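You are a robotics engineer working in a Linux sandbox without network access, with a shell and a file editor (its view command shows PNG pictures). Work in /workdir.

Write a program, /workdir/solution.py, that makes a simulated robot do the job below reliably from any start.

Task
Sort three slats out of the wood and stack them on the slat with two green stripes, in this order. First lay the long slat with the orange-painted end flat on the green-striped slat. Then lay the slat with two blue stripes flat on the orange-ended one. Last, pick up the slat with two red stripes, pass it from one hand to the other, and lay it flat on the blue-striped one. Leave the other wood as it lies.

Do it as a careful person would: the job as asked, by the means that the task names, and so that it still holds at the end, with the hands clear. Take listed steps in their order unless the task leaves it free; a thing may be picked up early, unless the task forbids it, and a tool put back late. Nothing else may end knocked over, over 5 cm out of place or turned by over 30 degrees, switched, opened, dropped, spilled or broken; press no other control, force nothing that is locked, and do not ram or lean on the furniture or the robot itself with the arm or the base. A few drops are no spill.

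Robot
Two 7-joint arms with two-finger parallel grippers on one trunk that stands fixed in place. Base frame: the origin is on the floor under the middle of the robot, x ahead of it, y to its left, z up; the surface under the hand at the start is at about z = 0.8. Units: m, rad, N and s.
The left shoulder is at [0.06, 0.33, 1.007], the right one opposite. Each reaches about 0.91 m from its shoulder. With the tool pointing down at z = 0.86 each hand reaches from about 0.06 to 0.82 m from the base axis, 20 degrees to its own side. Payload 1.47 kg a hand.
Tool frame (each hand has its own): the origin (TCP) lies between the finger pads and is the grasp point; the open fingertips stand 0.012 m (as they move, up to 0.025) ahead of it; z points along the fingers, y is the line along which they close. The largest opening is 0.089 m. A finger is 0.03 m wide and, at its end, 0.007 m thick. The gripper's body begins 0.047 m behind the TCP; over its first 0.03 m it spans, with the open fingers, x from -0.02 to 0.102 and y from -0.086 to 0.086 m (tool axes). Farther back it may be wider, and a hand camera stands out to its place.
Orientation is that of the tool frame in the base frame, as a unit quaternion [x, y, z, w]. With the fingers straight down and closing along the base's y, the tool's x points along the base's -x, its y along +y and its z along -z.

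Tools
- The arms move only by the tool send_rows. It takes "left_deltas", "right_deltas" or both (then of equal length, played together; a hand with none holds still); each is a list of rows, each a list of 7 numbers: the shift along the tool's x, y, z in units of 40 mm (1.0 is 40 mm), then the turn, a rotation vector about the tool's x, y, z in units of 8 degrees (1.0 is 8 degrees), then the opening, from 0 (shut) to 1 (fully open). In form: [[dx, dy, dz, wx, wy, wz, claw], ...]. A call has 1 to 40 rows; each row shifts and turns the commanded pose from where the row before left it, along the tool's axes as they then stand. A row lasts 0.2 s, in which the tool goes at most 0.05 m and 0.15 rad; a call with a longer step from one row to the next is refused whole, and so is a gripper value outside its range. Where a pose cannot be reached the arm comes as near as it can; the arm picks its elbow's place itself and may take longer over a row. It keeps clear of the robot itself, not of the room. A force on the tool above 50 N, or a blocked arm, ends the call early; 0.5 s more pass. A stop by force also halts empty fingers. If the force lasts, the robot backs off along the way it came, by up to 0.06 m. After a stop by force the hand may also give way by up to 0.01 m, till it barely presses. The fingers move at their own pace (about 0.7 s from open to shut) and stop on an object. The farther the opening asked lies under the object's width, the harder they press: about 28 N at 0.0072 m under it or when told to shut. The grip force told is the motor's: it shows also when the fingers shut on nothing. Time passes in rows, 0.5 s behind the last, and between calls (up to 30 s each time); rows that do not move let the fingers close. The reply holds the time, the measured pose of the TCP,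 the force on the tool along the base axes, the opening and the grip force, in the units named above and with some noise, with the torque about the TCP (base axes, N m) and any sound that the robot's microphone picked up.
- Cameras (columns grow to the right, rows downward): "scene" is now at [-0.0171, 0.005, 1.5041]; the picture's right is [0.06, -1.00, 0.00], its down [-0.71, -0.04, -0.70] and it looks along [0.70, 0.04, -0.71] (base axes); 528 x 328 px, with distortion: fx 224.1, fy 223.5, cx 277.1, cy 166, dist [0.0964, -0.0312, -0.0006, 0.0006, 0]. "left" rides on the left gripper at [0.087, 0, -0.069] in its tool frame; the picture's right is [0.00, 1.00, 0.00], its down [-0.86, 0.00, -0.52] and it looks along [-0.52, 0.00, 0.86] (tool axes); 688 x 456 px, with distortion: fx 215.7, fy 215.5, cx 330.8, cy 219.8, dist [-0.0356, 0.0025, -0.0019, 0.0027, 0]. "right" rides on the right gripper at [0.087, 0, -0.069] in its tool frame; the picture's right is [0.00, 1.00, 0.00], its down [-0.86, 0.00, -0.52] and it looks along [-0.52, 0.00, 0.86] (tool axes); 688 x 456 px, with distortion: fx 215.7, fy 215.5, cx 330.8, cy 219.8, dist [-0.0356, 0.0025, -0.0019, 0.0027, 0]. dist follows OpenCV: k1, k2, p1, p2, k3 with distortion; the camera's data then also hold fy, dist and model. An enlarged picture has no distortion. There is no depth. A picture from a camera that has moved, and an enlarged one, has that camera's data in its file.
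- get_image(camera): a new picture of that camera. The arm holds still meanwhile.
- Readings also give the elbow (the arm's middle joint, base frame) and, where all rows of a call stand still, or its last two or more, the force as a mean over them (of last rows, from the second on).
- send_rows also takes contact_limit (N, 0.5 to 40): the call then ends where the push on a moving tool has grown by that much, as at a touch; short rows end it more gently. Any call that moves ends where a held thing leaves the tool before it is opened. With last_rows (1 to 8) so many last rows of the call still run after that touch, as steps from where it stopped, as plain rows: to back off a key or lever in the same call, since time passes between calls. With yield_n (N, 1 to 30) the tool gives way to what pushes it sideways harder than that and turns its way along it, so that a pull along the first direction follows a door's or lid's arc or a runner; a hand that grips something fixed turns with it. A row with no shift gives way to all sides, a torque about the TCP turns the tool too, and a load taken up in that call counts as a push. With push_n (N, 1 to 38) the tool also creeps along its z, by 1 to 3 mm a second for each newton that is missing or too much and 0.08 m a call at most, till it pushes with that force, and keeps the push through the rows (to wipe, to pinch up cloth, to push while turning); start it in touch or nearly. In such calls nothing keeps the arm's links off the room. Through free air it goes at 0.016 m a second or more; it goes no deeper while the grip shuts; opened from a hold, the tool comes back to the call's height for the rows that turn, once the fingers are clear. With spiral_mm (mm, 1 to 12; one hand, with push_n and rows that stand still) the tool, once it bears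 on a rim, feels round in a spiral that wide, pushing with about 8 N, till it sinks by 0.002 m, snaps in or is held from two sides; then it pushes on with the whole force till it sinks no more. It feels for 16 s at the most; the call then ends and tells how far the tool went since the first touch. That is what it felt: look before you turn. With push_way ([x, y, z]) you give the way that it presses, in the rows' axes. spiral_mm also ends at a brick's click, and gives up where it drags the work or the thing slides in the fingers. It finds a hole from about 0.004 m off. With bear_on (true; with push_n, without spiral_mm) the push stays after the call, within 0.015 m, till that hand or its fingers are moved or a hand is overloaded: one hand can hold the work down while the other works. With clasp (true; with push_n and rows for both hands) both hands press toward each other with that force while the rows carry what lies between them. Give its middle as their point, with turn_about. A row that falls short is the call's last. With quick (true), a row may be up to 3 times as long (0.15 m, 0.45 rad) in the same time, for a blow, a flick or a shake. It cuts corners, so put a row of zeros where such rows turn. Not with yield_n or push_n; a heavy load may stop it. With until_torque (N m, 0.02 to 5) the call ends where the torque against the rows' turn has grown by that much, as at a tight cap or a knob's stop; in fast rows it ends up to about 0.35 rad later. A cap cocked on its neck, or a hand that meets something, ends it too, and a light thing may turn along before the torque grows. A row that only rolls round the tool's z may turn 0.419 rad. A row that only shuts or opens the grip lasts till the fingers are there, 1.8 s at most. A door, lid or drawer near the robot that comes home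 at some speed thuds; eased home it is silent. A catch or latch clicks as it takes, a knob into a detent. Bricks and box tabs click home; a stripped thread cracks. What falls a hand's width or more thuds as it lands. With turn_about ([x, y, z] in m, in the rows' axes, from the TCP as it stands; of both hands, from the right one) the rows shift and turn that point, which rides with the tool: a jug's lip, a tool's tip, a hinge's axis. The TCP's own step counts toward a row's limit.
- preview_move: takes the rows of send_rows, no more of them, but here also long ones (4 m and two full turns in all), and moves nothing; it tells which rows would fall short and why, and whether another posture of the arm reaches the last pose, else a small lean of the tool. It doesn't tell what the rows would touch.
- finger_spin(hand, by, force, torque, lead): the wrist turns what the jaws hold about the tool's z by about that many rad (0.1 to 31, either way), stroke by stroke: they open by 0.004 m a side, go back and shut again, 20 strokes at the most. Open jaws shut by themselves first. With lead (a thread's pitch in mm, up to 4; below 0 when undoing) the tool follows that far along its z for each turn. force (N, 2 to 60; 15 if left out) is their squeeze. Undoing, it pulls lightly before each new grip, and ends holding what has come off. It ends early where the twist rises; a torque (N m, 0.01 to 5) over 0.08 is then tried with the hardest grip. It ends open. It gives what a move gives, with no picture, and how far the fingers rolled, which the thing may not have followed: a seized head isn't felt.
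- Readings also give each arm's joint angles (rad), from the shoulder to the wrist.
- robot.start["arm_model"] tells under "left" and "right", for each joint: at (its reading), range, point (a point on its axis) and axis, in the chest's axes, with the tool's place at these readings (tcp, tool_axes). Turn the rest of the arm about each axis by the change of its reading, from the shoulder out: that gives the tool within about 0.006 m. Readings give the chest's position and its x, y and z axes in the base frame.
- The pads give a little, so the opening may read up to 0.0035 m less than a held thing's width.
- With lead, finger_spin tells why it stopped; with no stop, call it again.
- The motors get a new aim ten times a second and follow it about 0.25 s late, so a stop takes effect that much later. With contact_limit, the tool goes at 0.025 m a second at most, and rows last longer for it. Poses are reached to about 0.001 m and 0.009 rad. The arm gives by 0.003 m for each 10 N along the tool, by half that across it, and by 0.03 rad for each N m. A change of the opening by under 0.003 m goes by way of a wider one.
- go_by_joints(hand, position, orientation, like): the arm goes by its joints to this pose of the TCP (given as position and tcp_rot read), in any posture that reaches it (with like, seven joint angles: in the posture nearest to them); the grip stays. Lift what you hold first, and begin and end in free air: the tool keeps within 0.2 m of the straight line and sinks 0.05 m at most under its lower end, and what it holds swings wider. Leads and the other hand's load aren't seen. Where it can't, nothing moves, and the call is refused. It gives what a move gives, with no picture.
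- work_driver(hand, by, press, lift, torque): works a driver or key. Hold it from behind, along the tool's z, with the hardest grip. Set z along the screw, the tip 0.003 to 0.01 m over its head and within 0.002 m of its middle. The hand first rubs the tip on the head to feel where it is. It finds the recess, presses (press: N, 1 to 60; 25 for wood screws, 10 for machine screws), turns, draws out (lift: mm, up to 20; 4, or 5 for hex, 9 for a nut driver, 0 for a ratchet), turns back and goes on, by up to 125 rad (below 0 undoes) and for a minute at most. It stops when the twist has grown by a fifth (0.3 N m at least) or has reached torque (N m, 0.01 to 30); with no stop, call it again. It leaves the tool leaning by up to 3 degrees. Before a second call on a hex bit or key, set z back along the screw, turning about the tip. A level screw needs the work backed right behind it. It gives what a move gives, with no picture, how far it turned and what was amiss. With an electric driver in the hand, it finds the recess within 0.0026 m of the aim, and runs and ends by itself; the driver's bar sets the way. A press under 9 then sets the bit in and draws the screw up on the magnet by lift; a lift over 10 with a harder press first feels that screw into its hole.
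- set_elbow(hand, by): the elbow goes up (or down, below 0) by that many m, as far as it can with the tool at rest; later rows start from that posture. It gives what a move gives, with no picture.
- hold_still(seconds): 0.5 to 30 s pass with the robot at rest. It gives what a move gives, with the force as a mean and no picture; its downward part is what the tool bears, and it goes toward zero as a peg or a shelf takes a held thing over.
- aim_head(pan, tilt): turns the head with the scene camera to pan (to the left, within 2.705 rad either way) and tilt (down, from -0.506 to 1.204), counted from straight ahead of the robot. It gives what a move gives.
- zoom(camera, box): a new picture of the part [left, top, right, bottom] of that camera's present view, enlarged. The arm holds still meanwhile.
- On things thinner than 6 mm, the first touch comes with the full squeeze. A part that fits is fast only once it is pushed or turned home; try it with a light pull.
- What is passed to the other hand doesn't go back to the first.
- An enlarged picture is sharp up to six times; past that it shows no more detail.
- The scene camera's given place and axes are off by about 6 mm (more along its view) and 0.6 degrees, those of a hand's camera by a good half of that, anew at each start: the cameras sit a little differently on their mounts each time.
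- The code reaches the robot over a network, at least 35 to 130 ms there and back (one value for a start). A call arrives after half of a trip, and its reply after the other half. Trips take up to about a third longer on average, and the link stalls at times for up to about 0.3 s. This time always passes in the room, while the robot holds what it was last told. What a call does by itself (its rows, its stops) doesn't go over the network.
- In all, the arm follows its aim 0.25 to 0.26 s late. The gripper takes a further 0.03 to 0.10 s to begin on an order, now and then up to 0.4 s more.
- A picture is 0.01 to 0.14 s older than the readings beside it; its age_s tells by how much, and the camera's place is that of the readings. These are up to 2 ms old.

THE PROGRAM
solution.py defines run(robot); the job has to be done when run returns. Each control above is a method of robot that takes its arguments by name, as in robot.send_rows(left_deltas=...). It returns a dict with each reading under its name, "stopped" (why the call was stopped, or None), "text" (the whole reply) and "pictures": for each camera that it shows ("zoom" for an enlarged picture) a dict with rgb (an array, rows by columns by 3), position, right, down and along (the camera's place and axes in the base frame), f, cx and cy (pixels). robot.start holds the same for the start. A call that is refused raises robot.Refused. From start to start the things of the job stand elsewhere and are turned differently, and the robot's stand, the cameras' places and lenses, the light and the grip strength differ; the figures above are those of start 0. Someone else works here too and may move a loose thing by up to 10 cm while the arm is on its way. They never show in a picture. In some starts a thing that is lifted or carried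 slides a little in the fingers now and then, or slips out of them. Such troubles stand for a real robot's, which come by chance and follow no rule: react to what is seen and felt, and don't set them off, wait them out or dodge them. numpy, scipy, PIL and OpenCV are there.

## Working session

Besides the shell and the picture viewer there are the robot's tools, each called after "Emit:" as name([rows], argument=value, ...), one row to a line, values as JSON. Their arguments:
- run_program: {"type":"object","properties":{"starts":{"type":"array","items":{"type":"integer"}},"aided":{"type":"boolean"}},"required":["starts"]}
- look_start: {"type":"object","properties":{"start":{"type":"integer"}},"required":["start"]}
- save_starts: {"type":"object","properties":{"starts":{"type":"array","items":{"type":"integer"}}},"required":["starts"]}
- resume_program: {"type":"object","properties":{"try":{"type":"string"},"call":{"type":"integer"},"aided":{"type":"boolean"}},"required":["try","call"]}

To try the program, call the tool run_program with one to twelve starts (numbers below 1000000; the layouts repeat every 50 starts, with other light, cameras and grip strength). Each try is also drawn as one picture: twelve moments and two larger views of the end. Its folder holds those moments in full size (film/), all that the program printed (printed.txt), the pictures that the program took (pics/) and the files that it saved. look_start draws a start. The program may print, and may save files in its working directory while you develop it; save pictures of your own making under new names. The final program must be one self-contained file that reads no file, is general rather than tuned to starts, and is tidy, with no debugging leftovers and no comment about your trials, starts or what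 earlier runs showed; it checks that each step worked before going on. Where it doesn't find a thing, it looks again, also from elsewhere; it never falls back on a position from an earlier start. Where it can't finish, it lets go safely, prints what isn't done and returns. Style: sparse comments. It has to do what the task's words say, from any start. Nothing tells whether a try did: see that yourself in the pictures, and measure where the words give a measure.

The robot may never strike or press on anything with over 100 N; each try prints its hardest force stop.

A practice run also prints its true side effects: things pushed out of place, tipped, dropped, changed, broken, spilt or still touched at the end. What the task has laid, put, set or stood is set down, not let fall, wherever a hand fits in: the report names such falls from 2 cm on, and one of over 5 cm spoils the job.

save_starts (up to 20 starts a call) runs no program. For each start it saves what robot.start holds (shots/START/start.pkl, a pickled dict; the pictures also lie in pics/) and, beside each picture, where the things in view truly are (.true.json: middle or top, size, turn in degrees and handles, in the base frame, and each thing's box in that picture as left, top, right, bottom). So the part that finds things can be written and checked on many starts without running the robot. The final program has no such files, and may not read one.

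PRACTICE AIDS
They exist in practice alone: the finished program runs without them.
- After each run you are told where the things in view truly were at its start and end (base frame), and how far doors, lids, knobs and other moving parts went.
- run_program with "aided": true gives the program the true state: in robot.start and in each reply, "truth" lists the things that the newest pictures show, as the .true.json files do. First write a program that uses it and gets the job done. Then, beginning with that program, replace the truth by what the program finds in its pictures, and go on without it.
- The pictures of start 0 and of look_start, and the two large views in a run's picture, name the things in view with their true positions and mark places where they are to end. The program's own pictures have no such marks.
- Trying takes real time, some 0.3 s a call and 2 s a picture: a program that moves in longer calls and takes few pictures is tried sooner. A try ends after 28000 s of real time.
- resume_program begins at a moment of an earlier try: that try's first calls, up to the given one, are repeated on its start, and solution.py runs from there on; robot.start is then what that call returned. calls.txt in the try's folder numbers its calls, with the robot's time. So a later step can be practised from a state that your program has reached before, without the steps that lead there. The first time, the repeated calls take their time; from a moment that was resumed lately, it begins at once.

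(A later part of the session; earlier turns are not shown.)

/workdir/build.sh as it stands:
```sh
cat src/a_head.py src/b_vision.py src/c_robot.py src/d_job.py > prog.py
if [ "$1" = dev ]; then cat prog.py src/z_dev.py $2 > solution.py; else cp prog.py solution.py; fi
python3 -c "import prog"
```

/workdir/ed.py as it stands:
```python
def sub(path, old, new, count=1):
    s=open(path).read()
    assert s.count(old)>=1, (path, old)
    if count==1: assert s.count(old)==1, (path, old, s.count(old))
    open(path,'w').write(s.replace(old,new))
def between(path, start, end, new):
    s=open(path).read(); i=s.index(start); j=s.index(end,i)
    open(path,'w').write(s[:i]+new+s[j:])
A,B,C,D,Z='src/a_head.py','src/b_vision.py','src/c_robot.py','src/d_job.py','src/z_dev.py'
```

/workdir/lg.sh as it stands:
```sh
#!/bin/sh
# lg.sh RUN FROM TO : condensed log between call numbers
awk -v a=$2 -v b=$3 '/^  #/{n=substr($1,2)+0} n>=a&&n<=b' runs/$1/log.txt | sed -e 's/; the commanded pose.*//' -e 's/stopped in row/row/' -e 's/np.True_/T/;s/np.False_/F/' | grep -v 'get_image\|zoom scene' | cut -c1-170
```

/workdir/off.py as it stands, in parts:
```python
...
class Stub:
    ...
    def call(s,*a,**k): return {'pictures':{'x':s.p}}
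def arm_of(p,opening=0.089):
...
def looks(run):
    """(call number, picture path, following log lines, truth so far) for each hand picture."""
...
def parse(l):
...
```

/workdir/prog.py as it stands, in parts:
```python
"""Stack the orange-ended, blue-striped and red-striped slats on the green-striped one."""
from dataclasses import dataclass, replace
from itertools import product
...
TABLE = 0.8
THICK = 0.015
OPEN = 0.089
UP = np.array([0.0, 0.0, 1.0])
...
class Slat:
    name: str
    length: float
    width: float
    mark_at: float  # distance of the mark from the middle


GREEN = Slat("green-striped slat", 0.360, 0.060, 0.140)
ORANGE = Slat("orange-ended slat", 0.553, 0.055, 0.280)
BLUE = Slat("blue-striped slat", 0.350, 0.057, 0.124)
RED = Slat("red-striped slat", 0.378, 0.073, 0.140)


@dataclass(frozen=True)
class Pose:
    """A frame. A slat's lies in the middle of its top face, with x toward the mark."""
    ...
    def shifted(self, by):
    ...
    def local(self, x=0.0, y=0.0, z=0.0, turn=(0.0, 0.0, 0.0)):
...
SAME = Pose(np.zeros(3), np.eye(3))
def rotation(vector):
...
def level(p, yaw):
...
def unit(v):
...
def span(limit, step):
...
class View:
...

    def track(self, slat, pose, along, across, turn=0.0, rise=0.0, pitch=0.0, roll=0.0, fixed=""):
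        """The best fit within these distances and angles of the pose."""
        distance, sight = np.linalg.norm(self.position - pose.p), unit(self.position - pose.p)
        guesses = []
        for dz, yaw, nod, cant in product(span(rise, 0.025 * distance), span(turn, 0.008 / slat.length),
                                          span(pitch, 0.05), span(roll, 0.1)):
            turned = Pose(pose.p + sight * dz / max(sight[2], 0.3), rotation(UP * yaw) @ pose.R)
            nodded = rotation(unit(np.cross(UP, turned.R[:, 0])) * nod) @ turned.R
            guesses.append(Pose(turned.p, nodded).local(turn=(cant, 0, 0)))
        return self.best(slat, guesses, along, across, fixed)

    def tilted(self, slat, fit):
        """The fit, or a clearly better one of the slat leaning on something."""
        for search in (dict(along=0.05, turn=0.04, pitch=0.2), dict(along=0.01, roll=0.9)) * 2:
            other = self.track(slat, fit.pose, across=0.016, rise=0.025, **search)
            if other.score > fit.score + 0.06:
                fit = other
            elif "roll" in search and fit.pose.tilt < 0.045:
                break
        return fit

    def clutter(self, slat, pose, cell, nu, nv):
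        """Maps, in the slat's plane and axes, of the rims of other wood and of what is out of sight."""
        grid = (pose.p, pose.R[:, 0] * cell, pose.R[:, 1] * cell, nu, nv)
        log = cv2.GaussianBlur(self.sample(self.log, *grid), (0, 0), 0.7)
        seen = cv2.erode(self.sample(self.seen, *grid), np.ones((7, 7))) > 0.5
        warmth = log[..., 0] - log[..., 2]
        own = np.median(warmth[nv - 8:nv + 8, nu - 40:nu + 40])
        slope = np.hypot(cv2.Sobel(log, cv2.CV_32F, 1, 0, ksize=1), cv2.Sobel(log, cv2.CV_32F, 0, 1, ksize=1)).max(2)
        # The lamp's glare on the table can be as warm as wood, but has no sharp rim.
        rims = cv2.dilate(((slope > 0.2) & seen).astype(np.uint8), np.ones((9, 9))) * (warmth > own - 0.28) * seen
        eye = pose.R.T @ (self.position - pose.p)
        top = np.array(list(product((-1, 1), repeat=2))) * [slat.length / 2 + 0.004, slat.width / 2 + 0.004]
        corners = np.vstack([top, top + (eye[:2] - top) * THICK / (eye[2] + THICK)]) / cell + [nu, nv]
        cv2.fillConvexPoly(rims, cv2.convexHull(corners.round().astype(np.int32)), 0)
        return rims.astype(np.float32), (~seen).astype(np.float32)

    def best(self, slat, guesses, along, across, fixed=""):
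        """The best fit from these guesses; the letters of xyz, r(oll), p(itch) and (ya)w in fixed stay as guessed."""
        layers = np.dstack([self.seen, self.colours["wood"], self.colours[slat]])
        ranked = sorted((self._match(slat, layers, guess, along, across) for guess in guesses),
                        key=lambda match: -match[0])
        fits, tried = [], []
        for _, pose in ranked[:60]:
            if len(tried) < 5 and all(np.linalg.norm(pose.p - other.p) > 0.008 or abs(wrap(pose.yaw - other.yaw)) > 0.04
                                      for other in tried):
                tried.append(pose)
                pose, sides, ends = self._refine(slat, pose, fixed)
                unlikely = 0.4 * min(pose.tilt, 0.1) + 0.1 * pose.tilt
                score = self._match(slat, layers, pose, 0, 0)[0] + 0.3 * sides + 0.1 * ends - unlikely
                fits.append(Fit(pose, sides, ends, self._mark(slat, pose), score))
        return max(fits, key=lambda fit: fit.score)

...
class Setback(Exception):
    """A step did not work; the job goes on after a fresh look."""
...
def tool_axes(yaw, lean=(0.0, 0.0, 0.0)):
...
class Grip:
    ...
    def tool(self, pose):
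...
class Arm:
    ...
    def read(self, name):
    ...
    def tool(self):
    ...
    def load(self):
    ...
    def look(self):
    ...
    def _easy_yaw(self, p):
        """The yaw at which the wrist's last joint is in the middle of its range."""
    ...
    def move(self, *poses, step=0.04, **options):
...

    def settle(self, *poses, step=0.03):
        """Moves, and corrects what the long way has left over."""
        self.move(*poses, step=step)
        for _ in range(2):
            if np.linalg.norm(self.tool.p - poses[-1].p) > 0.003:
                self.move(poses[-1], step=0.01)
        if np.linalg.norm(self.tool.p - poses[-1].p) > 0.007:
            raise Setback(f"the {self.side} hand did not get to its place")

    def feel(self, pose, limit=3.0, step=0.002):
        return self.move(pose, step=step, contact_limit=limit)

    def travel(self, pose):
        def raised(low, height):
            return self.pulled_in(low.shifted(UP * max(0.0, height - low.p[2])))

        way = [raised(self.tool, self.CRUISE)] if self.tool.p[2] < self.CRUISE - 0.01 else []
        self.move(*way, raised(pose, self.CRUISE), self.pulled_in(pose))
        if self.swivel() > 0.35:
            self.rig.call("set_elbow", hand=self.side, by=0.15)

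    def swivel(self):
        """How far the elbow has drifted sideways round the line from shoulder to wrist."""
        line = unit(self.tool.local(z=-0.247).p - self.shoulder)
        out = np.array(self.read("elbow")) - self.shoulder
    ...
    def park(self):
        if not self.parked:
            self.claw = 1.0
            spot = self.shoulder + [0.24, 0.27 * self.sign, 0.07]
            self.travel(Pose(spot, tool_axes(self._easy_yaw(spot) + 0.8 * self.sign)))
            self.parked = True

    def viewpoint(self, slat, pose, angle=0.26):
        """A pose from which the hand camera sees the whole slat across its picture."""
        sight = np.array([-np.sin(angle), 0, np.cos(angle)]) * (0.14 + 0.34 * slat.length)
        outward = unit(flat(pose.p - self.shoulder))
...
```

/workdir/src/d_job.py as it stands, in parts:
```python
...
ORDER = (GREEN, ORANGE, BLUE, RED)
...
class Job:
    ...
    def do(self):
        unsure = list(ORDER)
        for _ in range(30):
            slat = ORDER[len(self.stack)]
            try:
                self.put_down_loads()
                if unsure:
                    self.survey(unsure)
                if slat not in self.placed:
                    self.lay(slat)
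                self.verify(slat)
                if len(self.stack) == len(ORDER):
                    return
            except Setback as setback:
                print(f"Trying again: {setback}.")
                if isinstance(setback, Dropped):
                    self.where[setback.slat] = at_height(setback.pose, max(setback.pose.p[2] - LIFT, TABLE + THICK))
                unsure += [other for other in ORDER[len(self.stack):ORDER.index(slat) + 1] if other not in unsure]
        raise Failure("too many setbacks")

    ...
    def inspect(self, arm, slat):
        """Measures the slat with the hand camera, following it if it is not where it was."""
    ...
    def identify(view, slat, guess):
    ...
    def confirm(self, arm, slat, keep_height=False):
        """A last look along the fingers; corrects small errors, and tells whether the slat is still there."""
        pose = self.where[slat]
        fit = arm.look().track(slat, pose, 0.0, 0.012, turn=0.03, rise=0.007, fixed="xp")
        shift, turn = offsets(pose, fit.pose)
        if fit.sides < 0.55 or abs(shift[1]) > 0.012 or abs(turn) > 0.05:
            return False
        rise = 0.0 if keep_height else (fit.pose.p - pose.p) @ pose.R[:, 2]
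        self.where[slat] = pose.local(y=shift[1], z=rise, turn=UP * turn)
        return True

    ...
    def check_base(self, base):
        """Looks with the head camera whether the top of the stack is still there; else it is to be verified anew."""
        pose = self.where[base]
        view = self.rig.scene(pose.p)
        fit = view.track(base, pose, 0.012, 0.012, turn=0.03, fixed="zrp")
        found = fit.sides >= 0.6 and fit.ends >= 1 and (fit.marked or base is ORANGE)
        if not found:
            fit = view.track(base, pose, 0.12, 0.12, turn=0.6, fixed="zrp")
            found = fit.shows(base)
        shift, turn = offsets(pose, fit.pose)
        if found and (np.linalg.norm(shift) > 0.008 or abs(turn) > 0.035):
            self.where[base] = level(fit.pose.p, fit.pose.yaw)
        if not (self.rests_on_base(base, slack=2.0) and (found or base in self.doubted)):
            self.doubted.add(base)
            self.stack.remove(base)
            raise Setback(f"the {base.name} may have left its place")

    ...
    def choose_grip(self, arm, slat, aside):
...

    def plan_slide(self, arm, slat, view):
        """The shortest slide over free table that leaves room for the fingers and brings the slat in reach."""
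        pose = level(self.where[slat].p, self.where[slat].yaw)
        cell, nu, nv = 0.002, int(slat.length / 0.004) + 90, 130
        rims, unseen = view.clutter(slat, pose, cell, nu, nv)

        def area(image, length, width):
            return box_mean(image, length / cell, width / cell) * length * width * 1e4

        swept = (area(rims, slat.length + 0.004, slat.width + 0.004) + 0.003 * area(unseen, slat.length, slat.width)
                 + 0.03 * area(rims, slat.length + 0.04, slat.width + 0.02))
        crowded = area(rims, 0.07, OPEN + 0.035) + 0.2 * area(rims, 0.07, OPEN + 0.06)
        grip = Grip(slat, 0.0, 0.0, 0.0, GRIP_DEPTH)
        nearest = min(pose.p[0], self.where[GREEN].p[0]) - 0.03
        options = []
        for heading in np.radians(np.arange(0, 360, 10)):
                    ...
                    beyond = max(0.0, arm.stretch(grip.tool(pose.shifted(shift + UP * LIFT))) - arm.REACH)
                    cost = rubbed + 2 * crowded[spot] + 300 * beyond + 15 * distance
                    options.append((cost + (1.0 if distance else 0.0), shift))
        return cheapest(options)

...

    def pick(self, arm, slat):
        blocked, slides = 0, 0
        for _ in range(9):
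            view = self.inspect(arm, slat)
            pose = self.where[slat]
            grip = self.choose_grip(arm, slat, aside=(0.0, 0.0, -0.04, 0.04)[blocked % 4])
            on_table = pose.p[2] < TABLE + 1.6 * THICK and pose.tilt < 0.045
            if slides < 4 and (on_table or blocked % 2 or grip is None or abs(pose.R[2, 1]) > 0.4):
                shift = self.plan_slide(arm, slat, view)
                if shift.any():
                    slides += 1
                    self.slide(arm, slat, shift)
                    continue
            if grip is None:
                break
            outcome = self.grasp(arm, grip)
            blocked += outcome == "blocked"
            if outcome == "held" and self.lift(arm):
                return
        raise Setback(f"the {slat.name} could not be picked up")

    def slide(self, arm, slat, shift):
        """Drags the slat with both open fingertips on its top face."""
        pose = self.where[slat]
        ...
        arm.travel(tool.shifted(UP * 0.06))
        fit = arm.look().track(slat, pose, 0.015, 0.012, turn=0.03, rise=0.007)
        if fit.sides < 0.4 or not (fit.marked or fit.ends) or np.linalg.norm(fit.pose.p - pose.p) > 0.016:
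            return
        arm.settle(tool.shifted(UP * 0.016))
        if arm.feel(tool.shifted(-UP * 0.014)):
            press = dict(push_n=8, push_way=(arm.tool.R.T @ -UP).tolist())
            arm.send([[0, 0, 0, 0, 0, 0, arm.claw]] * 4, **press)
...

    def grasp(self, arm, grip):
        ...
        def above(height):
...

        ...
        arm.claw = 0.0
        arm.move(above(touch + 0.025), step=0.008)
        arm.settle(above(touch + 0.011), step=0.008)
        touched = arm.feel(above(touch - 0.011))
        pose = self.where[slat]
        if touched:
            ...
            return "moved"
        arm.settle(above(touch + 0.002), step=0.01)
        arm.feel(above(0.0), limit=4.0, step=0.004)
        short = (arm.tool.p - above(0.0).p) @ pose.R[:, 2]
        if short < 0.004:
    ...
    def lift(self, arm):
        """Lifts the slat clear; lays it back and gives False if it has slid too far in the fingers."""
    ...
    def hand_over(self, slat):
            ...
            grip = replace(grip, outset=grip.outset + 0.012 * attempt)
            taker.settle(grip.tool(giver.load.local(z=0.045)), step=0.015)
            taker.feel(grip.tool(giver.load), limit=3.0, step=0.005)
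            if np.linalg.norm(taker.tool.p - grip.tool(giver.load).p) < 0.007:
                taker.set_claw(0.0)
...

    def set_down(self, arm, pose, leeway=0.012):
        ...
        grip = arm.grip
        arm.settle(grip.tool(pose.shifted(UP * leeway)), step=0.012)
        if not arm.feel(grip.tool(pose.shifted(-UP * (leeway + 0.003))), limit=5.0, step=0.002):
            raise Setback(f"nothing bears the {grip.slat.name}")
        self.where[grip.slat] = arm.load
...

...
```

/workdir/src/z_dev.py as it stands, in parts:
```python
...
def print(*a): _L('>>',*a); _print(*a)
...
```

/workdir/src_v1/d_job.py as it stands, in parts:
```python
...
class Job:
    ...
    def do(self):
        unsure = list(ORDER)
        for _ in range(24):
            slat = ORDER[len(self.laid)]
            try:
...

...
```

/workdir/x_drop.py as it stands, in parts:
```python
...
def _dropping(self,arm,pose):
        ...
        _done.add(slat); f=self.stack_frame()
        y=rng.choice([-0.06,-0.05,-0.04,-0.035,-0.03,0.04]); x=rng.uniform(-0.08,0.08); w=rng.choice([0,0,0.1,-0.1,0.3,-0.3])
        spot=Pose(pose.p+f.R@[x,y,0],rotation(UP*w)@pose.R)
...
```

```bash
cd /workdir && grep -B3 -A1 "^check_base" runs/010_start1/log.txt | cut -c1-140 | sed -n 1,40p; grep "T orange\|T green\|align_scene" runs/010_start1/log.txt | tail -8;  ./lg.sh 010_start10 160 164 | grep "#"; python3 -c "
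import pickle;s=pickle.load(open('shots/0/start.pkl','rb'));print(s['arm_model']['left']['range'],s['arm_model']['right']['range'])"
```

```text
      T orange [0.541, -0.009, 0.894] 89.0 2 [0.88, 0.907]
  #28 zoom scene
best green- n3 [ 0.4182 -0.1226  0.815 ] yaw 88.6 pitch 0.0 roll -0.0 sides 1.00 ends 2 mark 1.00 sc 2.20
check_base [ 0.4183 -0.1227  0.815 ] yaw 89.0 pitch 0.0 roll 0.0
  #29 get_image left
--
      T orange [0.541, -0.008, 0.892] 89.0 5 [0.882, 0.902]
  #52 zoom scene
best green- n3 [ 0.416  -0.1224  0.815 ] yaw 89.3 pitch 0.0 roll -0.0 sides 1.00 ends 2 mark 1.00 sc 2.19
check_base [ 0.4183 -0.1227  0.815 ] yaw 89.0 pitch 0.0 roll 0.0
  #53 get_image right
--
      T blue-s [0.536, -0.249, 0.848] -91.0 1 [0.839, 0.857]
  #89 zoom scene
best orange n5 [ 0.419  -0.1279  0.83  ] yaw -91.1 pitch 0.0 roll 0.0 sides 1.00 ends 2 mark 0.00 sc 1.72
check_base [ 0.419  -0.1279  0.83  ] yaw -91.1 pitch 0.0 roll 0.0
  #90 get_image right
--
  #676 zoom scene
best orange n5 [ 0.4325 -0.1222  0.83  ] yaw -89.7 pitch -0.0 roll -0.0 sides 0.32 ends 2 mark 0.00 sc 0.10
best orange n83 [ 0.4304 -0.1214  0.83  ] yaw -82.9 pitch 0.0 roll 0.0 sides 1.00 ends 2 mark 0.00 sc 1.70
check_base [ 0.4304 -0.1214  0.83  ] yaw -82.9 pitch 0.0 roll 0.0
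  #677 get_image right
--
      T red-st [0.565, -0.225, 0.848] -82.0 0 [0.839, 0.857]
  #713 zoom scene
best blue-s n3 [ 0.431  -0.1206  0.845 ] yaw -83.2 pitch 0.0 roll 0.0 sides 1.00 ends 2 mark 1.00 sc 2.03
check_base [ 0.4311 -0.1205  0.845 ] yaw -82.7 pitch 0.0 roll 0.0
  #714 left 1512.0 21 [0.5453, -0.0827, 0.9291] F [-0.5, -0.1, 0.6] op 0.0891 q [0.3, 0.5, 0.5, 1.5, -0.1, 1.0, 2.5]  
--
  #887 zoom scene
best blue-s n3 [ 0.418  -0.1246  0.845 ] yaw -83.7 pitch -0.0 roll -0.0 sides 0.55 ends 1 mark 0.98 sc 1.09
best blue-s n53 [ 0.4096 -0.1261  0.845 ] yaw -83.5 pitch -0.0 roll -0.0 sides 1.00 ends 1 mark 1.00 sc 1.72
check_base [ 0.4096 -0.1261  0.845 ] yaw -83.5 pitch 0.0 roll 0.0
  #888 get_image left
      T green- [0.426, -0.118, 0.807] -87.0 0 [0.8, 0.815]
      T orange [0.43, -0.118, 0.822] 97.0 0 [0.815, 0.83]
      T green- [0.427, -0.118, 0.807] -87.0 0 [0.8, 0.815]
      T orange [0.431, -0.118, 0.822] 97.0 0 [0.815, 0.83]
align_scene [-0.0011 -0.0041  0.008 ]
      T orange [0.43, -0.118, 0.822] 97.0 0 [0.815, 0.83]
      T orange [0.43, -0.119, 0.822] 97.0 0 [0.815, 0.83]
      T orange [0.429, -0.119, 0.822] 97.0 0 [0.815, 0.83]
  #161 right 290.6 9 [0.4715, -0.2261, 0.8601] F [0.2, 0.3, -1.5] op 0.0728 q [0.5, 0.0, -0.3, 2.4, 0.0, 0.8, 1.6]  
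  #163 left 295.5 20 [0.4481, -0.0841, 0.9292] F [1.0, 0.2, -0.8] op 0.0889 q [-1.4, -0.5, 2.0, 1.8, 0.7, 1.0, 2.1]  
  #164 set_elbow 296.9 [0.4479, -0.0842, 0.9297] q [-2.0, -0.3, 2.7, 1.9, 0.3, 0.9, 2.3] swivel 0.12 
[[-3.05433, 3.05433], [-2.02458, 2.05949], [-3.05433, 3.05433], [-0.05236, 3.15905], [-3.05433, 3.05433], [-1.65806, 3.10669], [-3.05433, 3.05433]] [[-3.05433, 3.05433], [-2.02458, 2.05949], [-3.05433, 3.05433], [-0.05236, 3.15905], [-3.05433, 3.05433], [-1.65806, 3.10669], [-3.05433, 3.05433]]
```

```bash
cd /workdir && python3 - <<'EOF'
from ed import *
sub(A,'''    mark_at: float  # distance of the mark from the middle
''','''    mark_at: float  # distance of the mark from the middle

    def corners(self, pose, margin=0.0):
        signs = np.array([[1, 1], [1, -1], [-1, -1], [-1, 1]])
        return pose.p + signs * [self.length / 2 + margin, self.width / 2 + margin] @ pose.R[:, :2].T

    def sunk(self, pose):
        """How far this pose would put the slat into the table."""
        return max(0.0, TABLE + THICK * pose.R[2, 2] - self.corners(pose)[:, 2].min())
''')
between(B,'    def track(','    def clutter','''    def track(self, slat, pose, along, across, turn=0.0, rise=0.0, pitch=0.0, roll=0.0, fixed=""):
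        """The best fit within these distances and angles of the pose."""
        sight = unit(self.position - pose.p)
        sight, step = sight / max(sight[2], 0.3), 0.025 * np.linalg.norm(self.position - pose.p)
        guesses = []
        for yaw, nod, cant in product(span(turn, 0.008 / slat.length), span(pitch, 0.05), span(roll, 0.1)):
            R = rotation(UP * yaw) @ pose.R
            turned = Pose(pose.p, rotation(unit(np.cross(UP, R[:, 0])) * nod) @ R).local(turn=(cant, 0, 0))
            lowest = turned.shifted(sight * max(0.0, slat.sunk(turned.shifted(-UP * rise)) - 0.012))
            guesses += [lowest.shifted(sight * dz) for dz in span(rise, step)]
        return self.best(slat, guesses, along, across, fixed)

    def tilted(self, slat, fit):
        """The fit, or a clearly better one of the slat leaning on something."""
        for _ in range(3):
            pitched = self.track(slat, fit.pose, 0.05, 0.016, turn=0.04, rise=0.025, pitch=0.2)
            rolled = self.track(slat, fit.pose, 0.03, 0.024, turn=0.02, rise=0.025, roll=0.9)
            other = max(pitched, rolled, key=lambda fit: fit.score)
            if other.score < fit.score + 0.06:
                break
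            fit = other
        return fit

''')
sub(B,'''                unlikely = 0.4 * min(pose.tilt, 0.1) + 0.1 * pose.tilt
''','''                unlikely = 0.4 * min(pose.tilt, 0.1) + 0.1 * pose.tilt + 25 * max(0.0, slat.sunk(pose) - 0.014)
''')
sub(B,'''        top = np.array(list(product((-1, 1), repeat=2))) * [slat.length / 2 + 0.004, slat.width / 2 + 0.004]
''','''        top = slat.corners(SAME, margin=0.004)[:, :2]
''')
between(C,'    def settle(','    def travel','''    def feel(self, pose, limit=3.0, step=0.002):
        return self.move(pose, step=step, contact_limit=limit)

    def settle(self, pose):
        """Goes gently to the pose and corrects what is left over; gives True where a touch came first."""
        for _ in range(3):
            if self.feel(pose, limit=6.0, step=0.005):
                return True
            if np.linalg.norm(self.tool.p - pose.p) < 0.003:
                break
        if np.linalg.norm(self.tool.p - pose.p) > 0.007:
            raise Setback(f"the {self.side} hand did not get to its place")
        return False

''')
sub(C,'''            self.travel(Pose(spot, tool_axes(self._easy_yaw(spot) + 0.8 * self.sign)))
''','''            self.travel(Pose(spot, tool_axes(self._easy_yaw(spot) + 0.8 * self.sign)))
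            if np.abs(self.read("joint angles")[:3]).max() > 1.8:
                with suppress(Setback):
                    self.rig.call("go_by_joints", hand=self.side, position=self.read("position"),
                                  orientation=self.read("tcp_rot"), like=self.rig.robot.start[f"{self.side}_joint angles"])
''')
sub(A,'from dataclasses import','from contextlib import suppress\nfrom dataclasses import')
sub(D,'''        if fit.sides < 0.55 or abs(shift[1]) > 0.012 or abs(turn) > 0.05:''','''        if fit.sides < 0.55 or abs(shift[1]) > 0.012 or abs(shift[2]) > 0.016 or abs(turn) > 0.05:''')
sub(D,'slack=2.0','slack=1.4')
sub(D,'''    def plan_slide(self, arm, slat, view):''','''    def plan_slide(self, arm, slat, view, urgent):''')
sub(D,'''        crowded = area(rims, 0.07, OPEN + 0.035) + 0.2 * area(rims, 0.07, OPEN + 0.06)
''','''        for member in self.stack:
            corners = (member.corners(self.where[member]) - pose.p) @ pose.R[:, :2] / cell + [nu, nv]
            cv2.fillConvexPoly(rims, corners.round().astype(np.int32), 1.0)
        crowded = (area(rims, 0.07, OPEN + 0.035) + 0.2 * area(rims, 0.07, OPEN + 0.06)) * (8 if urgent else 2)
''')
sub(D,'rubbed + 2 * crowded[spot]','rubbed + crowded[spot]')
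sub(D,'''self.where[GREEN].p[0]) - 0.03
''','''self.where[GREEN].p[0])
''')
between(D,'    def pick(','    def slide','''    def pick(self, arm, slat):
        blocked, slides, outcome = 0, 0, None
        for _ in range(9):
            view = self.inspect(arm, slat)
            pose = self.where[slat]
            grip = self.choose_grip(arm, slat, aside=(0.0, 0.0, -0.04, 0.04)[blocked % 4])
            on_table = pose.p[2] < TABLE + 1.6 * THICK and pose.tilt < 0.045
            urgent = outcome == "blocked" or abs(pose.R[2, 1]) > 0.4
            if slides < 4 and (on_table or urgent or grip is None):
                shift = self.plan_slide(arm, slat, view, urgent)
                if shift.any():
                    slides, outcome = slides + 1, None
                    self.slide(arm, slat, shift)
                    continue
            if grip is None:
                break
            outcome = self.grasp(arm, grip)
            blocked += outcome == "blocked"
            if outcome == "held" and self.lift(arm):
                return
        raise Setback(f"the {slat.name} could not be picked up")

''')
sub(D,'''        fit = arm.look().track(slat, pose, 0.015, 0.012, turn=0.03, rise=0.007)
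        if fit.sides < 0.4 or not (fit.marked or fit.ends) or np.linalg.norm(fit.pose.p - pose.p) > 0.016:
            return
        arm.settle(tool.shifted(UP * 0.016))
        if arm.feel(tool.shifted(-UP * 0.014)):
''','''        margin = 0.016 + 0.025 * np.sin(pose.tilt)
        fit = arm.look().track(slat, pose, 0.015, 0.012, turn=0.03, rise=0.007)
        if fit.sides < 0.4 or not (fit.marked or fit.ends) or np.linalg.norm(fit.pose.p - pose.p) > margin:
            return
        if arm.settle(tool.shifted(UP * margin)) or arm.feel(tool.shifted(-UP * margin)):
''')
sub(D,'''        arm.move(above(touch + 0.025), step=0.008)
        arm.settle(above(touch + 0.011), step=0.008)
        touched = arm.feel(above(touch - 0.011))
''','''        touched = arm.settle(above(touch + 0.011)) or arm.feel(above(touch - 0.011))
''')
sub(D,'''        arm.settle(above(touch + 0.002), step=0.01)
        arm.feel(above(0.0), limit=4.0, step=0.004)
''','''        if not arm.settle(above(touch + 0.002)):
            arm.feel(above(0.0), limit=4.0, step=0.004)
''')
sub(D,'''            taker.settle(grip.tool(giver.load.local(z=0.045)), step=0.015)
            taker.feel(grip.tool(giver.load), limit=3.0, step=0.005)
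''','''            if not taker.settle(grip.tool(giver.load.local(z=0.045))):
                taker.feel(grip.tool(giver.load), limit=3.0, step=0.005)
''')
sub(D,'''        arm.settle(grip.tool(pose.shifted(UP * leeway)), step=0.012)
        if not arm.feel(grip.tool(pose.shifted(-UP * (leeway + 0.003))), limit=5.0, step=0.002):
''','''        above, below = (grip.tool(pose.shifted(UP * height)) for height in (leeway, -leeway - 0.003))
        if not (arm.settle(above) or arm.feel(below, limit=5.0)):
''')
sub(D,'for _ in range(30):\n            slat = ORDER','for _ in range(24):\n            slat = ORDER')
EOF
sh build.sh
cat > t_tilt2.py <<'EOF'
from off import *
import sys,time
from multiprocessing import Pool
def one(job):
    run,n,pic,lines,T=job
    slat,g,key=parse(lines[0]); tr=T.get(key)
    rng=np.random.default_rng(n)
    g=level(tr[0]+[*rng.uniform(-.012,.012,2),rng.uniform(-.01,.02)],np.radians(tr[1])+rng.uniform(-.03,.03))
    if np.cos(g.yaw-parse(lines[0])[1].yaw)<0: g=g.local(turn=UP*np.pi)
    v=arm_of(load(pic)).look(); t=time.time()
    h=Job.identify(v,slat,g)
    if h is None: return '%s #%d %s tilt %.0f NONE'%(run[5:],n,key,tr[2])
    e=(h.pose.local(z=-THICK/2).p-tr[0])*1000
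    return '%s #%d %s tilt %.0f/%.0f err %s sides %.2f ends %d sc %.2f %.0fs %s'%(run[5:],n,key,np.degrees(h.pose.tilt),tr[2],e.round(),h.sides,h.ends,h.score,time.time()-t,'BAD' if abs(np.degrees(h.pose.tilt)-tr[2])>6 or np.abs(e).max()>13 else '')
jobs=[];seen=set()
for a in sys.argv[1:]:
  for r in sorted(glob.glob('runs/'+a+'*')):
    for x in looks(r):
        if x[2] and parse(x[2][0]) and json.load(open(x[1][:-3]+'json'))['position'][2]>1.0 and not any(l.startswith(('gauge','confirm')) for l in x[2]):
            tr=x[3].get(parse(x[2][0])[2]); k=(r,tuple(tr[0].round(2)),tr[2]//3)
            if tr[2]>3 and tr[0][2]>.5 and k not in seen: jobs.append((r,*x)); seen.add(k)
print(len(jobs))
cv2.setNumThreads(1)
with Pool(2) as p:
    for s in p.map(one,jobs): print(s)
EOF
time OMP_NUM_THREADS=1 python3 t_tilt2.py 009 010
```

```text
23
009_start2 #52 orange tilt 13/12 err [-0.  2. -0.] sides 0.89 ends 2 sc 1.89 10s 
009_start7 #37 orange tilt 17/17 err [-3.  3. -3.] sides 0.95 ends 2 sc 1.61 10s 
010_start1 #37 orange tilt 1/6 err [0. 4. 4.] sides 0.89 ends 2 sc 1.56 5s 
010_start1 #98 blue-s tilt 24/23 err [2. 0. 6.] sides 0.93 ends 2 sc 1.72 10s 
010_start1 #116 blue-s tilt 35/24 err [ 6. -0.  6.] sides 1.00 ends 2 sc 1.62 15s BAD
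010_start1 #128 blue-s tilt 37/27 err [ 5. -0.  5.] sides 0.95 ends 2 sc 1.56 9s BAD
010_start1 #132 blue-s tilt 40/29 err [6. 5. 8.] sides 1.00 ends 2 sc 1.52 16s BAD
010_start1 #557 blue-s tilt 3/4 err [1. 1. 4.] sides 1.00 ends 2 sc 2.11 5s 
010_start1 #745 red-st tilt 47/48 err [-3. -1.  5.] sides 0.93 ends 2 sc 1.74 10s 
010_start1 #756 red-st tilt 46/47 err [ 3.  2. -1.] sides 1.00 ends 2 sc 1.90 10s 
010_start1 #765 red-st tilt 29/32 err [ 4.  2. -2.] sides 0.92 ends 2 sc 2.00 11s 
010_start1 #774 red-st tilt 23/25 err [ 4.  2. -2.] sides 1.00 ends 2 sc 2.06 10s 
010_start10 #37 orange tilt 7/7 err [ 0.  1. -2.] sides 0.95 ends 2 sc 1.60 12s 
010_start6 #37 orange tilt 11/13 err [-0.  1. -4.] sides 1.00 ends 2 sc 1.69 10s 
010_start6 #112 blue-s tilt 35/49 err [-3. -1.  0.] sides 1.00 ends 2 sc 1.69 9s BAD
010_start6 #132 blue-s tilt 12/16 err [-1. -1. -4.] sides 1.00 ends 2 sc 2.08 10s 
010_start6 #268 red-st tilt 12/12 err [-0. -1. -0.] sides 1.00 ends 2 sc 2.08 11s 
010_start8 #38 orange tilt 17/19 err [ 2. -3.  2.] sides 1.00 ends 2 sc 1.59 14s 
010_start8 #99 blue-s tilt 19/20 err [ 1. -1.  2.] sides 1.00 ends 2 sc 1.85 10s 
010_start9 #38 orange tilt 15/15 err [  9. -11.  -1.] sides 0.63 ends 2 sc 1.45 9s 
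010_start9 #120 blue-s tilt 13/13 err [-1.  1. -3.] sides 1.00 ends 2 sc 2.01 9s 
010_start9 #130 blue-s tilt 13/11 err [-2. -1. -3.] sides 1.00 ends 2 sc 1.97 9s 
010_start9 #220 red-st tilt 29/30 err [ 3.  1. -1.] sides 1.00 ends 2 sc 1.95 18s 
real	2m11.842s
user	4m0.895s
sys	0m0.652s
```

```bash
cd /workdir && sed -n 176,182p runs/010_start10/calls.txt; cat > solution.py <<'EOF'
def run(robot):
    s=robot.start
    print(s['left_joint angles'],s['left_position'],s['left_elbow'])
    try:
        r=robot.go_by_joints(hand='left',position=s['left_position'],orientation=s['left_tcp_rot'],like=[-0.407,-0.298,-0.452,2.105,-0.134,1.311,2.334])
        print(r['text'][:900])
    except robot.Refused as e: print('refused',e)
EOF
```

```text
176 316.7 s send_rows
177 318.1 s hold_still
178 322.5 s send_rows
179 323.8 s set_elbow
180 323.9 s zoom
181 330.4 s send_rows
182 330.5 s get_image
```

Emit:
resume_program(try="010_start10", call=178)

```text
start 10: the program ran to its end; ended at 327 s after 1 calls; force stops 0; side effects: none; picture: runs/011_start10/film.png
truly, at the start (base frame, m): orange-ended slat middle [0.657, 0.443, 0.853], turned 25.0 degrees; green-marked slat middle [0.329, -0.114, 0.807], turned -81.0 degrees; blue-marked slat middle [0.664, -0.332, 0.807], turned -67.0 degrees; red-marked slat middle [0.722, -0.291, 0.807], turned -67.0 degrees; wooden slat middle [0.468, 0.613, 0.808], turned -7.0 degrees; wooden slat middle [0.524, 0.671, 0.808], turned -6.0 degrees; wooden slat middle [0.512, 0.548, 0.808], turned -7.0 degrees; white-ended offcut middle [0.554, 0.563, 0.823], turned -98.0 degrees; blue-ended offcut middle [0.628, 0.025, 0.807], turned 22.0 degrees; wooden offcut middle [0.644, -0.02, 0.807], turned 23.0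 degrees; wooden slat middle [0.542, 0.16, 0.816], turned -112.0 degrees; wooden offcut middle [0.473, 0.388, 0.807], turned 16.0 degrees; wooden slat middle [0.516, 0.406, 0.822], turned 17.0 degrees; wooden slat middle [0.697, -0.042, 0.822], turned -69.0 degrees; green-ended offcut middle [0.522, 0.251, 0.835], turned -96.0 degrees; wooden slat middle [0.532, 0.955, 0.829], turned -172.0 degrees
truly, at the end (base frame, m): orange-ended slat middle [0.335, -0.127, 0.822], turned -80.0 degrees; green-marked slat middle [0.329, -0.114, 0.807], turned -80.0 degrees; blue-marked slat middle [0.335, -0.124, 0.837], turned -81.0 degrees; red-marked slat middle [0.603, -0.264, 0.807], turned -71.0 degrees; wooden slat middle [0.468, 0.613, 0.808], turned -7.0 degrees; wooden slat middle [0.512, 0.548, 0.808], turned -7.0 degrees; wooden slat middle [0.524, 0.671, 0.808], turned -6.0 degrees; white-ended offcut middle [0.554, 0.563, 0.823], turned -98.0 degrees; wooden offcut middle [0.473, 0.388, 0.807], turned 16.0 degrees; wooden slat middle [0.516, 0.406, 0.822], turned 17.0 degrees; wood crumb middle [0.584, -0.539, 0.802], turned -68.0 degrees; wood crumb middle [0.603, -0.594, 0.802], turned 63.0 degrees; wood crumb middle [0.622, -0.56, 0.802], turned -65.0 degrees; wood crumb middle [0.646, -0.539, 0.802], turned -40.0 degrees; wood crumb middle [0.66, -0.593, 0.802], turned -47.0 degrees; wooden slat middle [0.513, 0.313, 0.807], turned 26.0 degrees
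[-2.44, 1.004, 2.241, 2.037, -0.744, 1.805, 1.546] [0.2993, 0.6011, 1.0779] [-0.0902, 0.5103, 1.1939]
time_s: 327.0
left_position: [0.2997, 0.601, 1.0781]
left_tcp_rot: [0.68, 0.733, -0.003, 0.001]
left_ft_force: [0.1, 0.1, 0.8]
left_moment: [-0.01, -0.02, 0.02]
left_opening: 0.0888
left_grip_force: 0.1
left_joint angles: [0.534, -0.841, -0.89, 2.056, -0.618, 1.681, 1.415]
left_elbow: [-0.0901, 0.4646, 1.227]
right_position: [0.311, -0.6052, 1.0746]
right_tcp_rot: [-0.682, 0.731, 0.001, 0.004]
right_ft_force: [-0.5, 0.0, 0.5]
right_moment: [0.0, -0.01, 0.04]
right_opening: 0.0889
right_grip_force: 0.0
right_joint angles: [-0.417, -0.384, -0.34, 2.089, -0.119, 1.419, 0.925]
right_elbow: [-0.0059, -0.3218, 1.2963]
chest position: [-0.0, -0.0001, 1.007]
chest axes: [[1.0, 0.0, 0.0], [0.0, 1.0, 0.0], [0.0, 0.0, 1.0]]
head pan, tilt: [0.002, 0.85]
```

```bash
cd /workdir && sed -i 's/-0.03,0.04\]/-0.03,-0.015]/' x_drop.py && sh build.sh dev x_drop.py && cat > s2.sh <<'EOF'
python3 summ.py $1 | sed -e 's/Trying again: //g; s/#[0-9]* stopped in row [0-9]* ([a-z]* hand): the held thing left the tool[^,]*,//g; s/-striped slat//g; s/-ended slat//g; s/confirm False/cF/g; s/ slipped out of the \([lr]\)[a-z]* hand./ FELL \1/g; s/grasp (.blocked., /blk/g; s/TEST DROP/TD/g' | cut -c1-${2:-900}
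EOF
```

```text
(no output)
```

Emit:
run_program(starts=[1,6,12,13,14], aided=true)

```text
start 1: the program ran to its end; ended at 2079 s after 960 calls; force stops 0; side effects: offcut s2 was pushed out of place; slat r2 doesn't lie flat; picture: runs/012_start1/film.png
truly, at the start (base frame, m): orange-ended slat middle [0.707, 0.393, 0.853], turned 25.0 degrees; green-marked slat middle [0.417, -0.121, 0.807], turned -91.0 degrees; blue-marked slat middle [0.714, -0.382, 0.807], turned -67.0 degrees; red-marked slat middle [0.772, -0.341, 0.807], turned -67.0 degrees; wooden slat middle [0.518, 0.563, 0.808], turned -7.0 degrees; blue-ended offcut middle [0.678, -0.025, 0.807], turned 22.0 degrees; wooden offcut middle [0.694, -0.07, 0.807], turned 23.0 degrees; wooden slat middle [0.574, 0.621, 0.808], turned -6.0 degrees; wooden slat middle [0.592, 0.11, 0.816], turned -112.0 degrees; wooden slat middle [0.562, 0.498, 0.808], turned -7.0 degrees; wooden slat middle [0.747, -0.092, 0.822], turned -69.0 degrees; white-ended offcut middle [0.604, 0.513, 0.823], turned -98.0 degrees; green-ended offcut middle [0.572, 0.202, 0.835], turned -96.0 degrees; wooden offcut middle [0.523, 0.338, 0.807], turned 16.0 degrees; wooden slat middle [0.566, 0.356, 0.822], turned 17.0 degrees; wooden slat middle [0.582, 0.905, 0.829], turned -172.0 degrees
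truly, at the end (base frame, m): orange-ended slat middle [0.412, -0.12, 0.822], turned 89.0 degrees; green-marked slat middle [0.418, -0.121, 0.807], turned -90.0 degrees; blue-marked slat middle [0.392, -0.119, 0.837], turned -91.0 degrees; red-marked slat middle [0.52, -0.223, 0.817], turned -89.0 degrees; wooden slat middle [0.518, 0.563, 0.808], turned -7.0 degrees; wooden slat middle [0.574, 0.621, 0.808], turned -6.0 degrees; wooden slat middle [0.562, 0.498, 0.808], turned -7.0 degrees; white-ended offcut middle [0.604, 0.513, 0.823], turned -98.0 degrees; wood crumb middle [0.634, -0.588, 0.802], turned -68.0 degrees; wooden offcut middle [0.523, 0.338, 0.807], turned 16.0 degrees; wooden slat middle [0.566, 0.356, 0.822], turned 17.0 degrees; wood crumb middle [0.654, -0.644, 0.802], turned 63.0 degrees
Trying again: the orange-ended slat slipped out of the left hand.
The orange-ended slat lies on the green-striped slat.
Trying again: the blue-striped slat slipped out of the right hand.
The blue-striped slat lies on the orange-ended slat.
The red-striped slat has passed from the right hand to the left.
Trying again: the red-striped slat slipped out of the left hand.
Trying again: the red-striped slat could not be picked up.
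Trying again: the red-striped slat could not be picked up.
Trying again: the red-striped slat could not be picked up.
Trying again: the red-striped slat could not be picked up.
Trying again: the red-striped slat could not be picked up.
Trying again: the blue-striped slat may have left its place.
Trying again: the left hand did not get to its place.
Trying again: the left hand did not get to its place.
Trying again: the left hand did not get to its place.
Trying again: the left hand did not get to its place.
Trying again: the left hand did not get to its place.
Trying again: the left hand did not get to its place.
Trying again: the left hand did not get to its place.
Trying again: the left hand did not get to its place.
Trying again: the left hand did not get to its place.
Trying again: the left hand did not get to its place.
Trying again: the left hand did not get to its place.
Trying again: the left hand did not get to its place.
Giving up: too many setbacks.
While clearing the hands: the left hand did not get to its place.
While clearing the hands: the left hand did not get to its place.
Not done: the blue-striped slat is not on the orange-ended slat.
Not done: the red-striped slat is not on the blue-striped slat.

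start 6: the program ran to its end; ended at 495 s after 271 calls; force stops 0; side effects: offcut s2 was pushed out of place; picture: runs/012_start6/film.png
truly, at the start (base frame, m): orange-ended slat middle [0.707, 0.343, 0.853], turned 25.0 degrees; green-marked slat middle [0.423, -0.116, 0.807], turned -85.0 degrees; blue-marked slat middle [0.714, -0.432, 0.807], turned -67.0 degrees; red-marked slat middle [0.772, -0.391, 0.807], turned -67.0 degrees; wooden slat middle [0.518, 0.513, 0.808], turned -7.0 degrees; wooden slat middle [0.574, 0.571, 0.808], turned -6.0 degrees; wooden slat middle [0.592, 0.06, 0.816], turned -112.0 degrees; wooden slat middle [0.562, 0.448, 0.808], turned -7.0 degrees; white-ended offcut middle [0.604, 0.463, 0.823], turned -98.0 degrees; green-ended offcut middle [0.572, 0.151, 0.835], turned -96.0 degrees; blue-ended offcut middle [0.678, -0.075, 0.807], turned 22.0 degrees; wooden offcut middle [0.694, -0.12, 0.807], turned 23.0 degrees; wooden slat middle [0.582, 0.855, 0.829], turned -172.0 degrees; wooden slat middle [0.544, 0.898, 0.829], turned -172.0 degrees; wooden slat middle [0.586, 0.872, 0.83], turned -172.0 degrees
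truly, at the end (base frame, m): orange-ended slat middle [0.416, -0.118, 0.822], turned 95.0 degrees; green-marked slat middle [0.423, -0.116, 0.807], turned -85.0 degrees; blue-marked slat middle [0.422, -0.116, 0.837], turned -84.0 degrees; red-marked slat middle [0.507, -0.162, 0.836], turned -82.0 degrees; wooden slat middle [0.518, 0.513, 0.808], turned -7.0 degrees; wooden slat middle [0.574, 0.571, 0.808], turned -6.0 degrees; wooden slat middle [0.562, 0.448, 0.808], turned -7.0 degrees; white-ended offcut middle [0.604, 0.463, 0.823], turned -98.0 degrees; wood crumb middle [0.634, -0.639, 0.802], turned -68.0 degrees
Trying again: the orange-ended slat slipped out of the left hand.
The orange-ended slat lies on the green-striped slat.
Trying again: the blue-striped slat slipped out of the right hand.
The blue-striped slat lies on the orange-ended slat.
The red-striped slat has passed from the right hand to the left.
Trying again: the red-striped slat slipped out of the left hand.
Giving up: the red-striped slat is nowhere to be seen.
Not done: the red-striped slat is not on the blue-striped slat.

start 12: the program ran to its end; ended at 621 s after 313 calls; force stops 0; side effects: none; picture: runs/012_start12/film.png
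truly, at the start (base frame, m): orange-ended slat middle [0.757, 0.393, 0.853], turned 25.0 degrees; green-marked slat middle [0.428, -0.093, 0.807], turned -109.0 degrees; blue-marked slat middle [0.764, -0.382, 0.807], turned -67.0 degrees; red-marked slat middle [0.822, -0.341, 0.807], turned -67.0 degrees; wooden slat middle [0.616, 0.356, 0.822], turned 17.0 degrees; wooden slat middle [0.612, 0.262, 0.807], turned 26.0 degrees; green-ended offcut middle [0.622, 0.201, 0.835], turned -96.0 degrees; wooden slat middle [0.612, 0.498, 0.808], turned -7.0 degrees; wooden slat middle [0.642, 0.11, 0.816], turned -112.0 degrees; wooden slat middle [0.739, 0.354, 0.839], turned 21.0 degrees; white-ended offcut middle [0.654, 0.513, 0.823], turned -98.0 degrees; wooden slat middle [0.568, 0.563, 0.808], turned -7.0 degrees; wooden slat middle [0.624, 0.621, 0.808], turned -6.0 degrees; wooden slat middle [0.815, 0.394, 0.807], turned -10.0 degrees
truly, at the end (base frame, m): orange-ended slat middle [0.43, -0.095, 0.822], turned 71.0 degrees; green-marked slat middle [0.428, -0.093, 0.807], turned -109.0 degrees; blue-marked slat middle [0.43, -0.096, 0.837], turned -110.0 degrees; red-marked slat middle [0.43, -0.096, 0.852], turned -109.0 degrees; wooden slat middle [0.568, 0.563, 0.808], turned -7.0 degrees; wooden slat middle [0.624, 0.621, 0.808], turned -6.0 degrees; wooden slat middle [0.612, 0.498, 0.808], turned -7.0 degrees; white-ended offcut middle [0.654, 0.513, 0.823], turned -98.0 degrees
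Trying again: the orange-ended slat slipped out of the left hand.
The orange-ended slat does not lie well; laying it again.
The orange-ended slat lies on the green-striped slat.
Trying again: the blue-striped slat slipped out of the right hand.
The blue-striped slat slid in the fingers; taking a new grip.
The blue-striped slat lies on the orange-ended slat.
Trying again: the red-striped slat slipped out of the right hand.
The red-striped slat has passed from the right hand to the left.
Trying again: the red-striped slat slipped out of the left hand.
The red-striped slat lies on the blue-striped slat.

start 13: the program ran to its end; ended at 664 s after 326 calls; force stops 0; side effects: none; picture: runs/012_start13/film.png
truly, at the start (base frame, m): orange-ended slat middle [0.707, 0.443, 0.853], turned 25.0 degrees; green-marked slat middle [0.394, -0.027, 0.807], turned 101.0 degrees; blue-marked slat middle [0.714, -0.332, 0.807], turned -67.0 degrees; red-marked slat middle [0.772, -0.291, 0.807], turned -67.0 degrees; wooden offcut middle [0.523, 0.388, 0.807], turned 16.0 degrees; wooden slat middle [0.566, 0.406, 0.822], turned 17.0 degrees; green-ended offcut middle [0.572, 0.251, 0.835], turned -96.0 degrees; wooden slat middle [0.562, 0.312, 0.807], turned 26.0 degrees; wooden slat middle [0.592, 0.16, 0.816], turned -112.0 degrees; wooden slat middle [0.689, 0.404, 0.839], turned 21.0 degrees; wooden slat middle [0.562, 0.548, 0.808], turned -7.0 degrees; white-ended offcut middle [0.604, 0.563, 0.823], turned -98.0 degrees; wooden slat middle [0.518, 0.613, 0.808], turned -7.0 degrees; wooden slat middle [0.765, 0.444, 0.807], turned -10.0 degrees; wooden slat middle [0.574, 0.671, 0.808], turned -6.0 degrees; wooden offcut middle [0.801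, 0.344, 0.807], turned 13.0 degrees
truly, at the end (base frame, m): orange-ended slat middle [0.376, -0.03, 0.822], turned 96.0 degrees; green-marked slat middle [0.378, -0.028, 0.807], turned 97.0 degrees; blue-marked slat middle [0.376, -0.027, 0.837], turned -84.0 degrees; red-marked slat middle [0.377, -0.03, 0.852], turned -84.0 degrees; wooden slat middle [0.518, 0.613, 0.808], turned -7.0 degrees; wooden slat middle [0.562, 0.548, 0.808], turned -7.0 degrees; wooden slat middle [0.574, 0.671, 0.808], turned -6.0 degrees; white-ended offcut middle [0.604, 0.563, 0.823], turned -98.0 degrees; wooden slat middle [0.566, 0.406, 0.822], turned 17.0 degrees; wood crumb middle [0.634, -0.539, 0.802], turned -68.0 degrees; wood crumb middle [0.653, -0.594, 0.802], turned 63.0 degrees
Trying again: the orange-ended slat slipped out of the left hand.
The orange-ended slat lies on the green-striped slat.
Trying again: the blue-striped slat slipped out of the right hand.
The blue-striped slat lies on the orange-ended slat.
The red-striped slat has passed from the right hand to the left.
Trying again: the red-striped slat slipped out of the left hand.
Trying again: the blue-striped slat may have left its place.
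The blue-striped slat does not lie well; laying it again.
Trying again: the orange-ended slat may have left its place.
The orange-ended slat does not lie well; laying it again.
The orange-ended slat lies on the green-striped slat.
The blue-striped slat lies on the orange-ended slat.
The red-striped slat lies on the blue-striped slat.

start 14: the program ran to its end; ended at 430 s after 214 calls; force stops 0; side effects: none; picture: runs/012_start14/film.png
truly, at the start (base frame, m): orange-ended slat middle [0.707, 0.343, 0.853], turned 25.0 degrees; green-marked slat middle [0.359, -0.233, 0.807], turned 86.0 degrees; blue-marked slat middle [0.714, -0.432, 0.807], turned -67.0 degrees; red-marked slat middle [0.772, -0.391, 0.807], turned -67.0 degrees; wooden slat middle [0.518, 0.513, 0.808], turned -7.0 degrees; wooden slat middle [0.574, 0.571, 0.808], turned -6.0 degrees; wooden slat middle [0.562, 0.448, 0.808], turned -7.0 degrees; white-ended offcut middle [0.604, 0.463, 0.823], turned -98.0 degrees; blue-ended offcut middle [0.678, -0.075, 0.807], turned 22.0 degrees; wooden offcut middle [0.694, -0.12, 0.807], turned 23.0 degrees; wooden slat middle [0.582, 0.855, 0.829], turned -172.0 degrees; wooden slat middle [0.592, 0.06, 0.816], turned -112.0 degrees; wooden slat middle [0.544, 0.898, 0.829], turned -172.0 degrees; wooden slat middle [0.586, 0.872, 0.83], turned -172.0 degrees; wooden slat middle [0.747, -0.142, 0.822], turned -69.0 degrees; wooden slat middle [0.566, 0.306, 0.822], turned 17.0 degrees
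truly, at the end (base frame, m): orange-ended slat middle [0.362, -0.227, 0.822], turned 86.0 degrees; green-marked slat middle [0.359, -0.233, 0.807], turned 86.0 degrees; blue-marked slat middle [0.35, -0.235, 0.837], turned -96.0 degrees; red-marked slat middle [0.35, -0.239, 0.852], turned -96.0 degrees; wooden slat middle [0.518, 0.513, 0.808], turned -7.0 degrees; wooden slat middle [0.574, 0.571, 0.808], turned -6.0 degrees; wooden slat middle [0.562, 0.448, 0.808], turned -7.0 degrees; white-ended offcut middle [0.604, 0.463, 0.823], turned -98.0 degrees; wood crumb middle [0.634, -0.639, 0.802], turned -68.0 degrees
Trying again: the orange-ended slat slipped out of the left hand.
The orange-ended slat lies on the green-striped slat.
Trying again: the blue-striped slat slipped out of the right hand.
The blue-striped slat lies on the orange-ended slat.
The red-striped slat has passed from the right hand to the left.
Trying again: the red-striped slat slipped out of the left hand.
The red-striped slat lies on the blue-striped slat.
```

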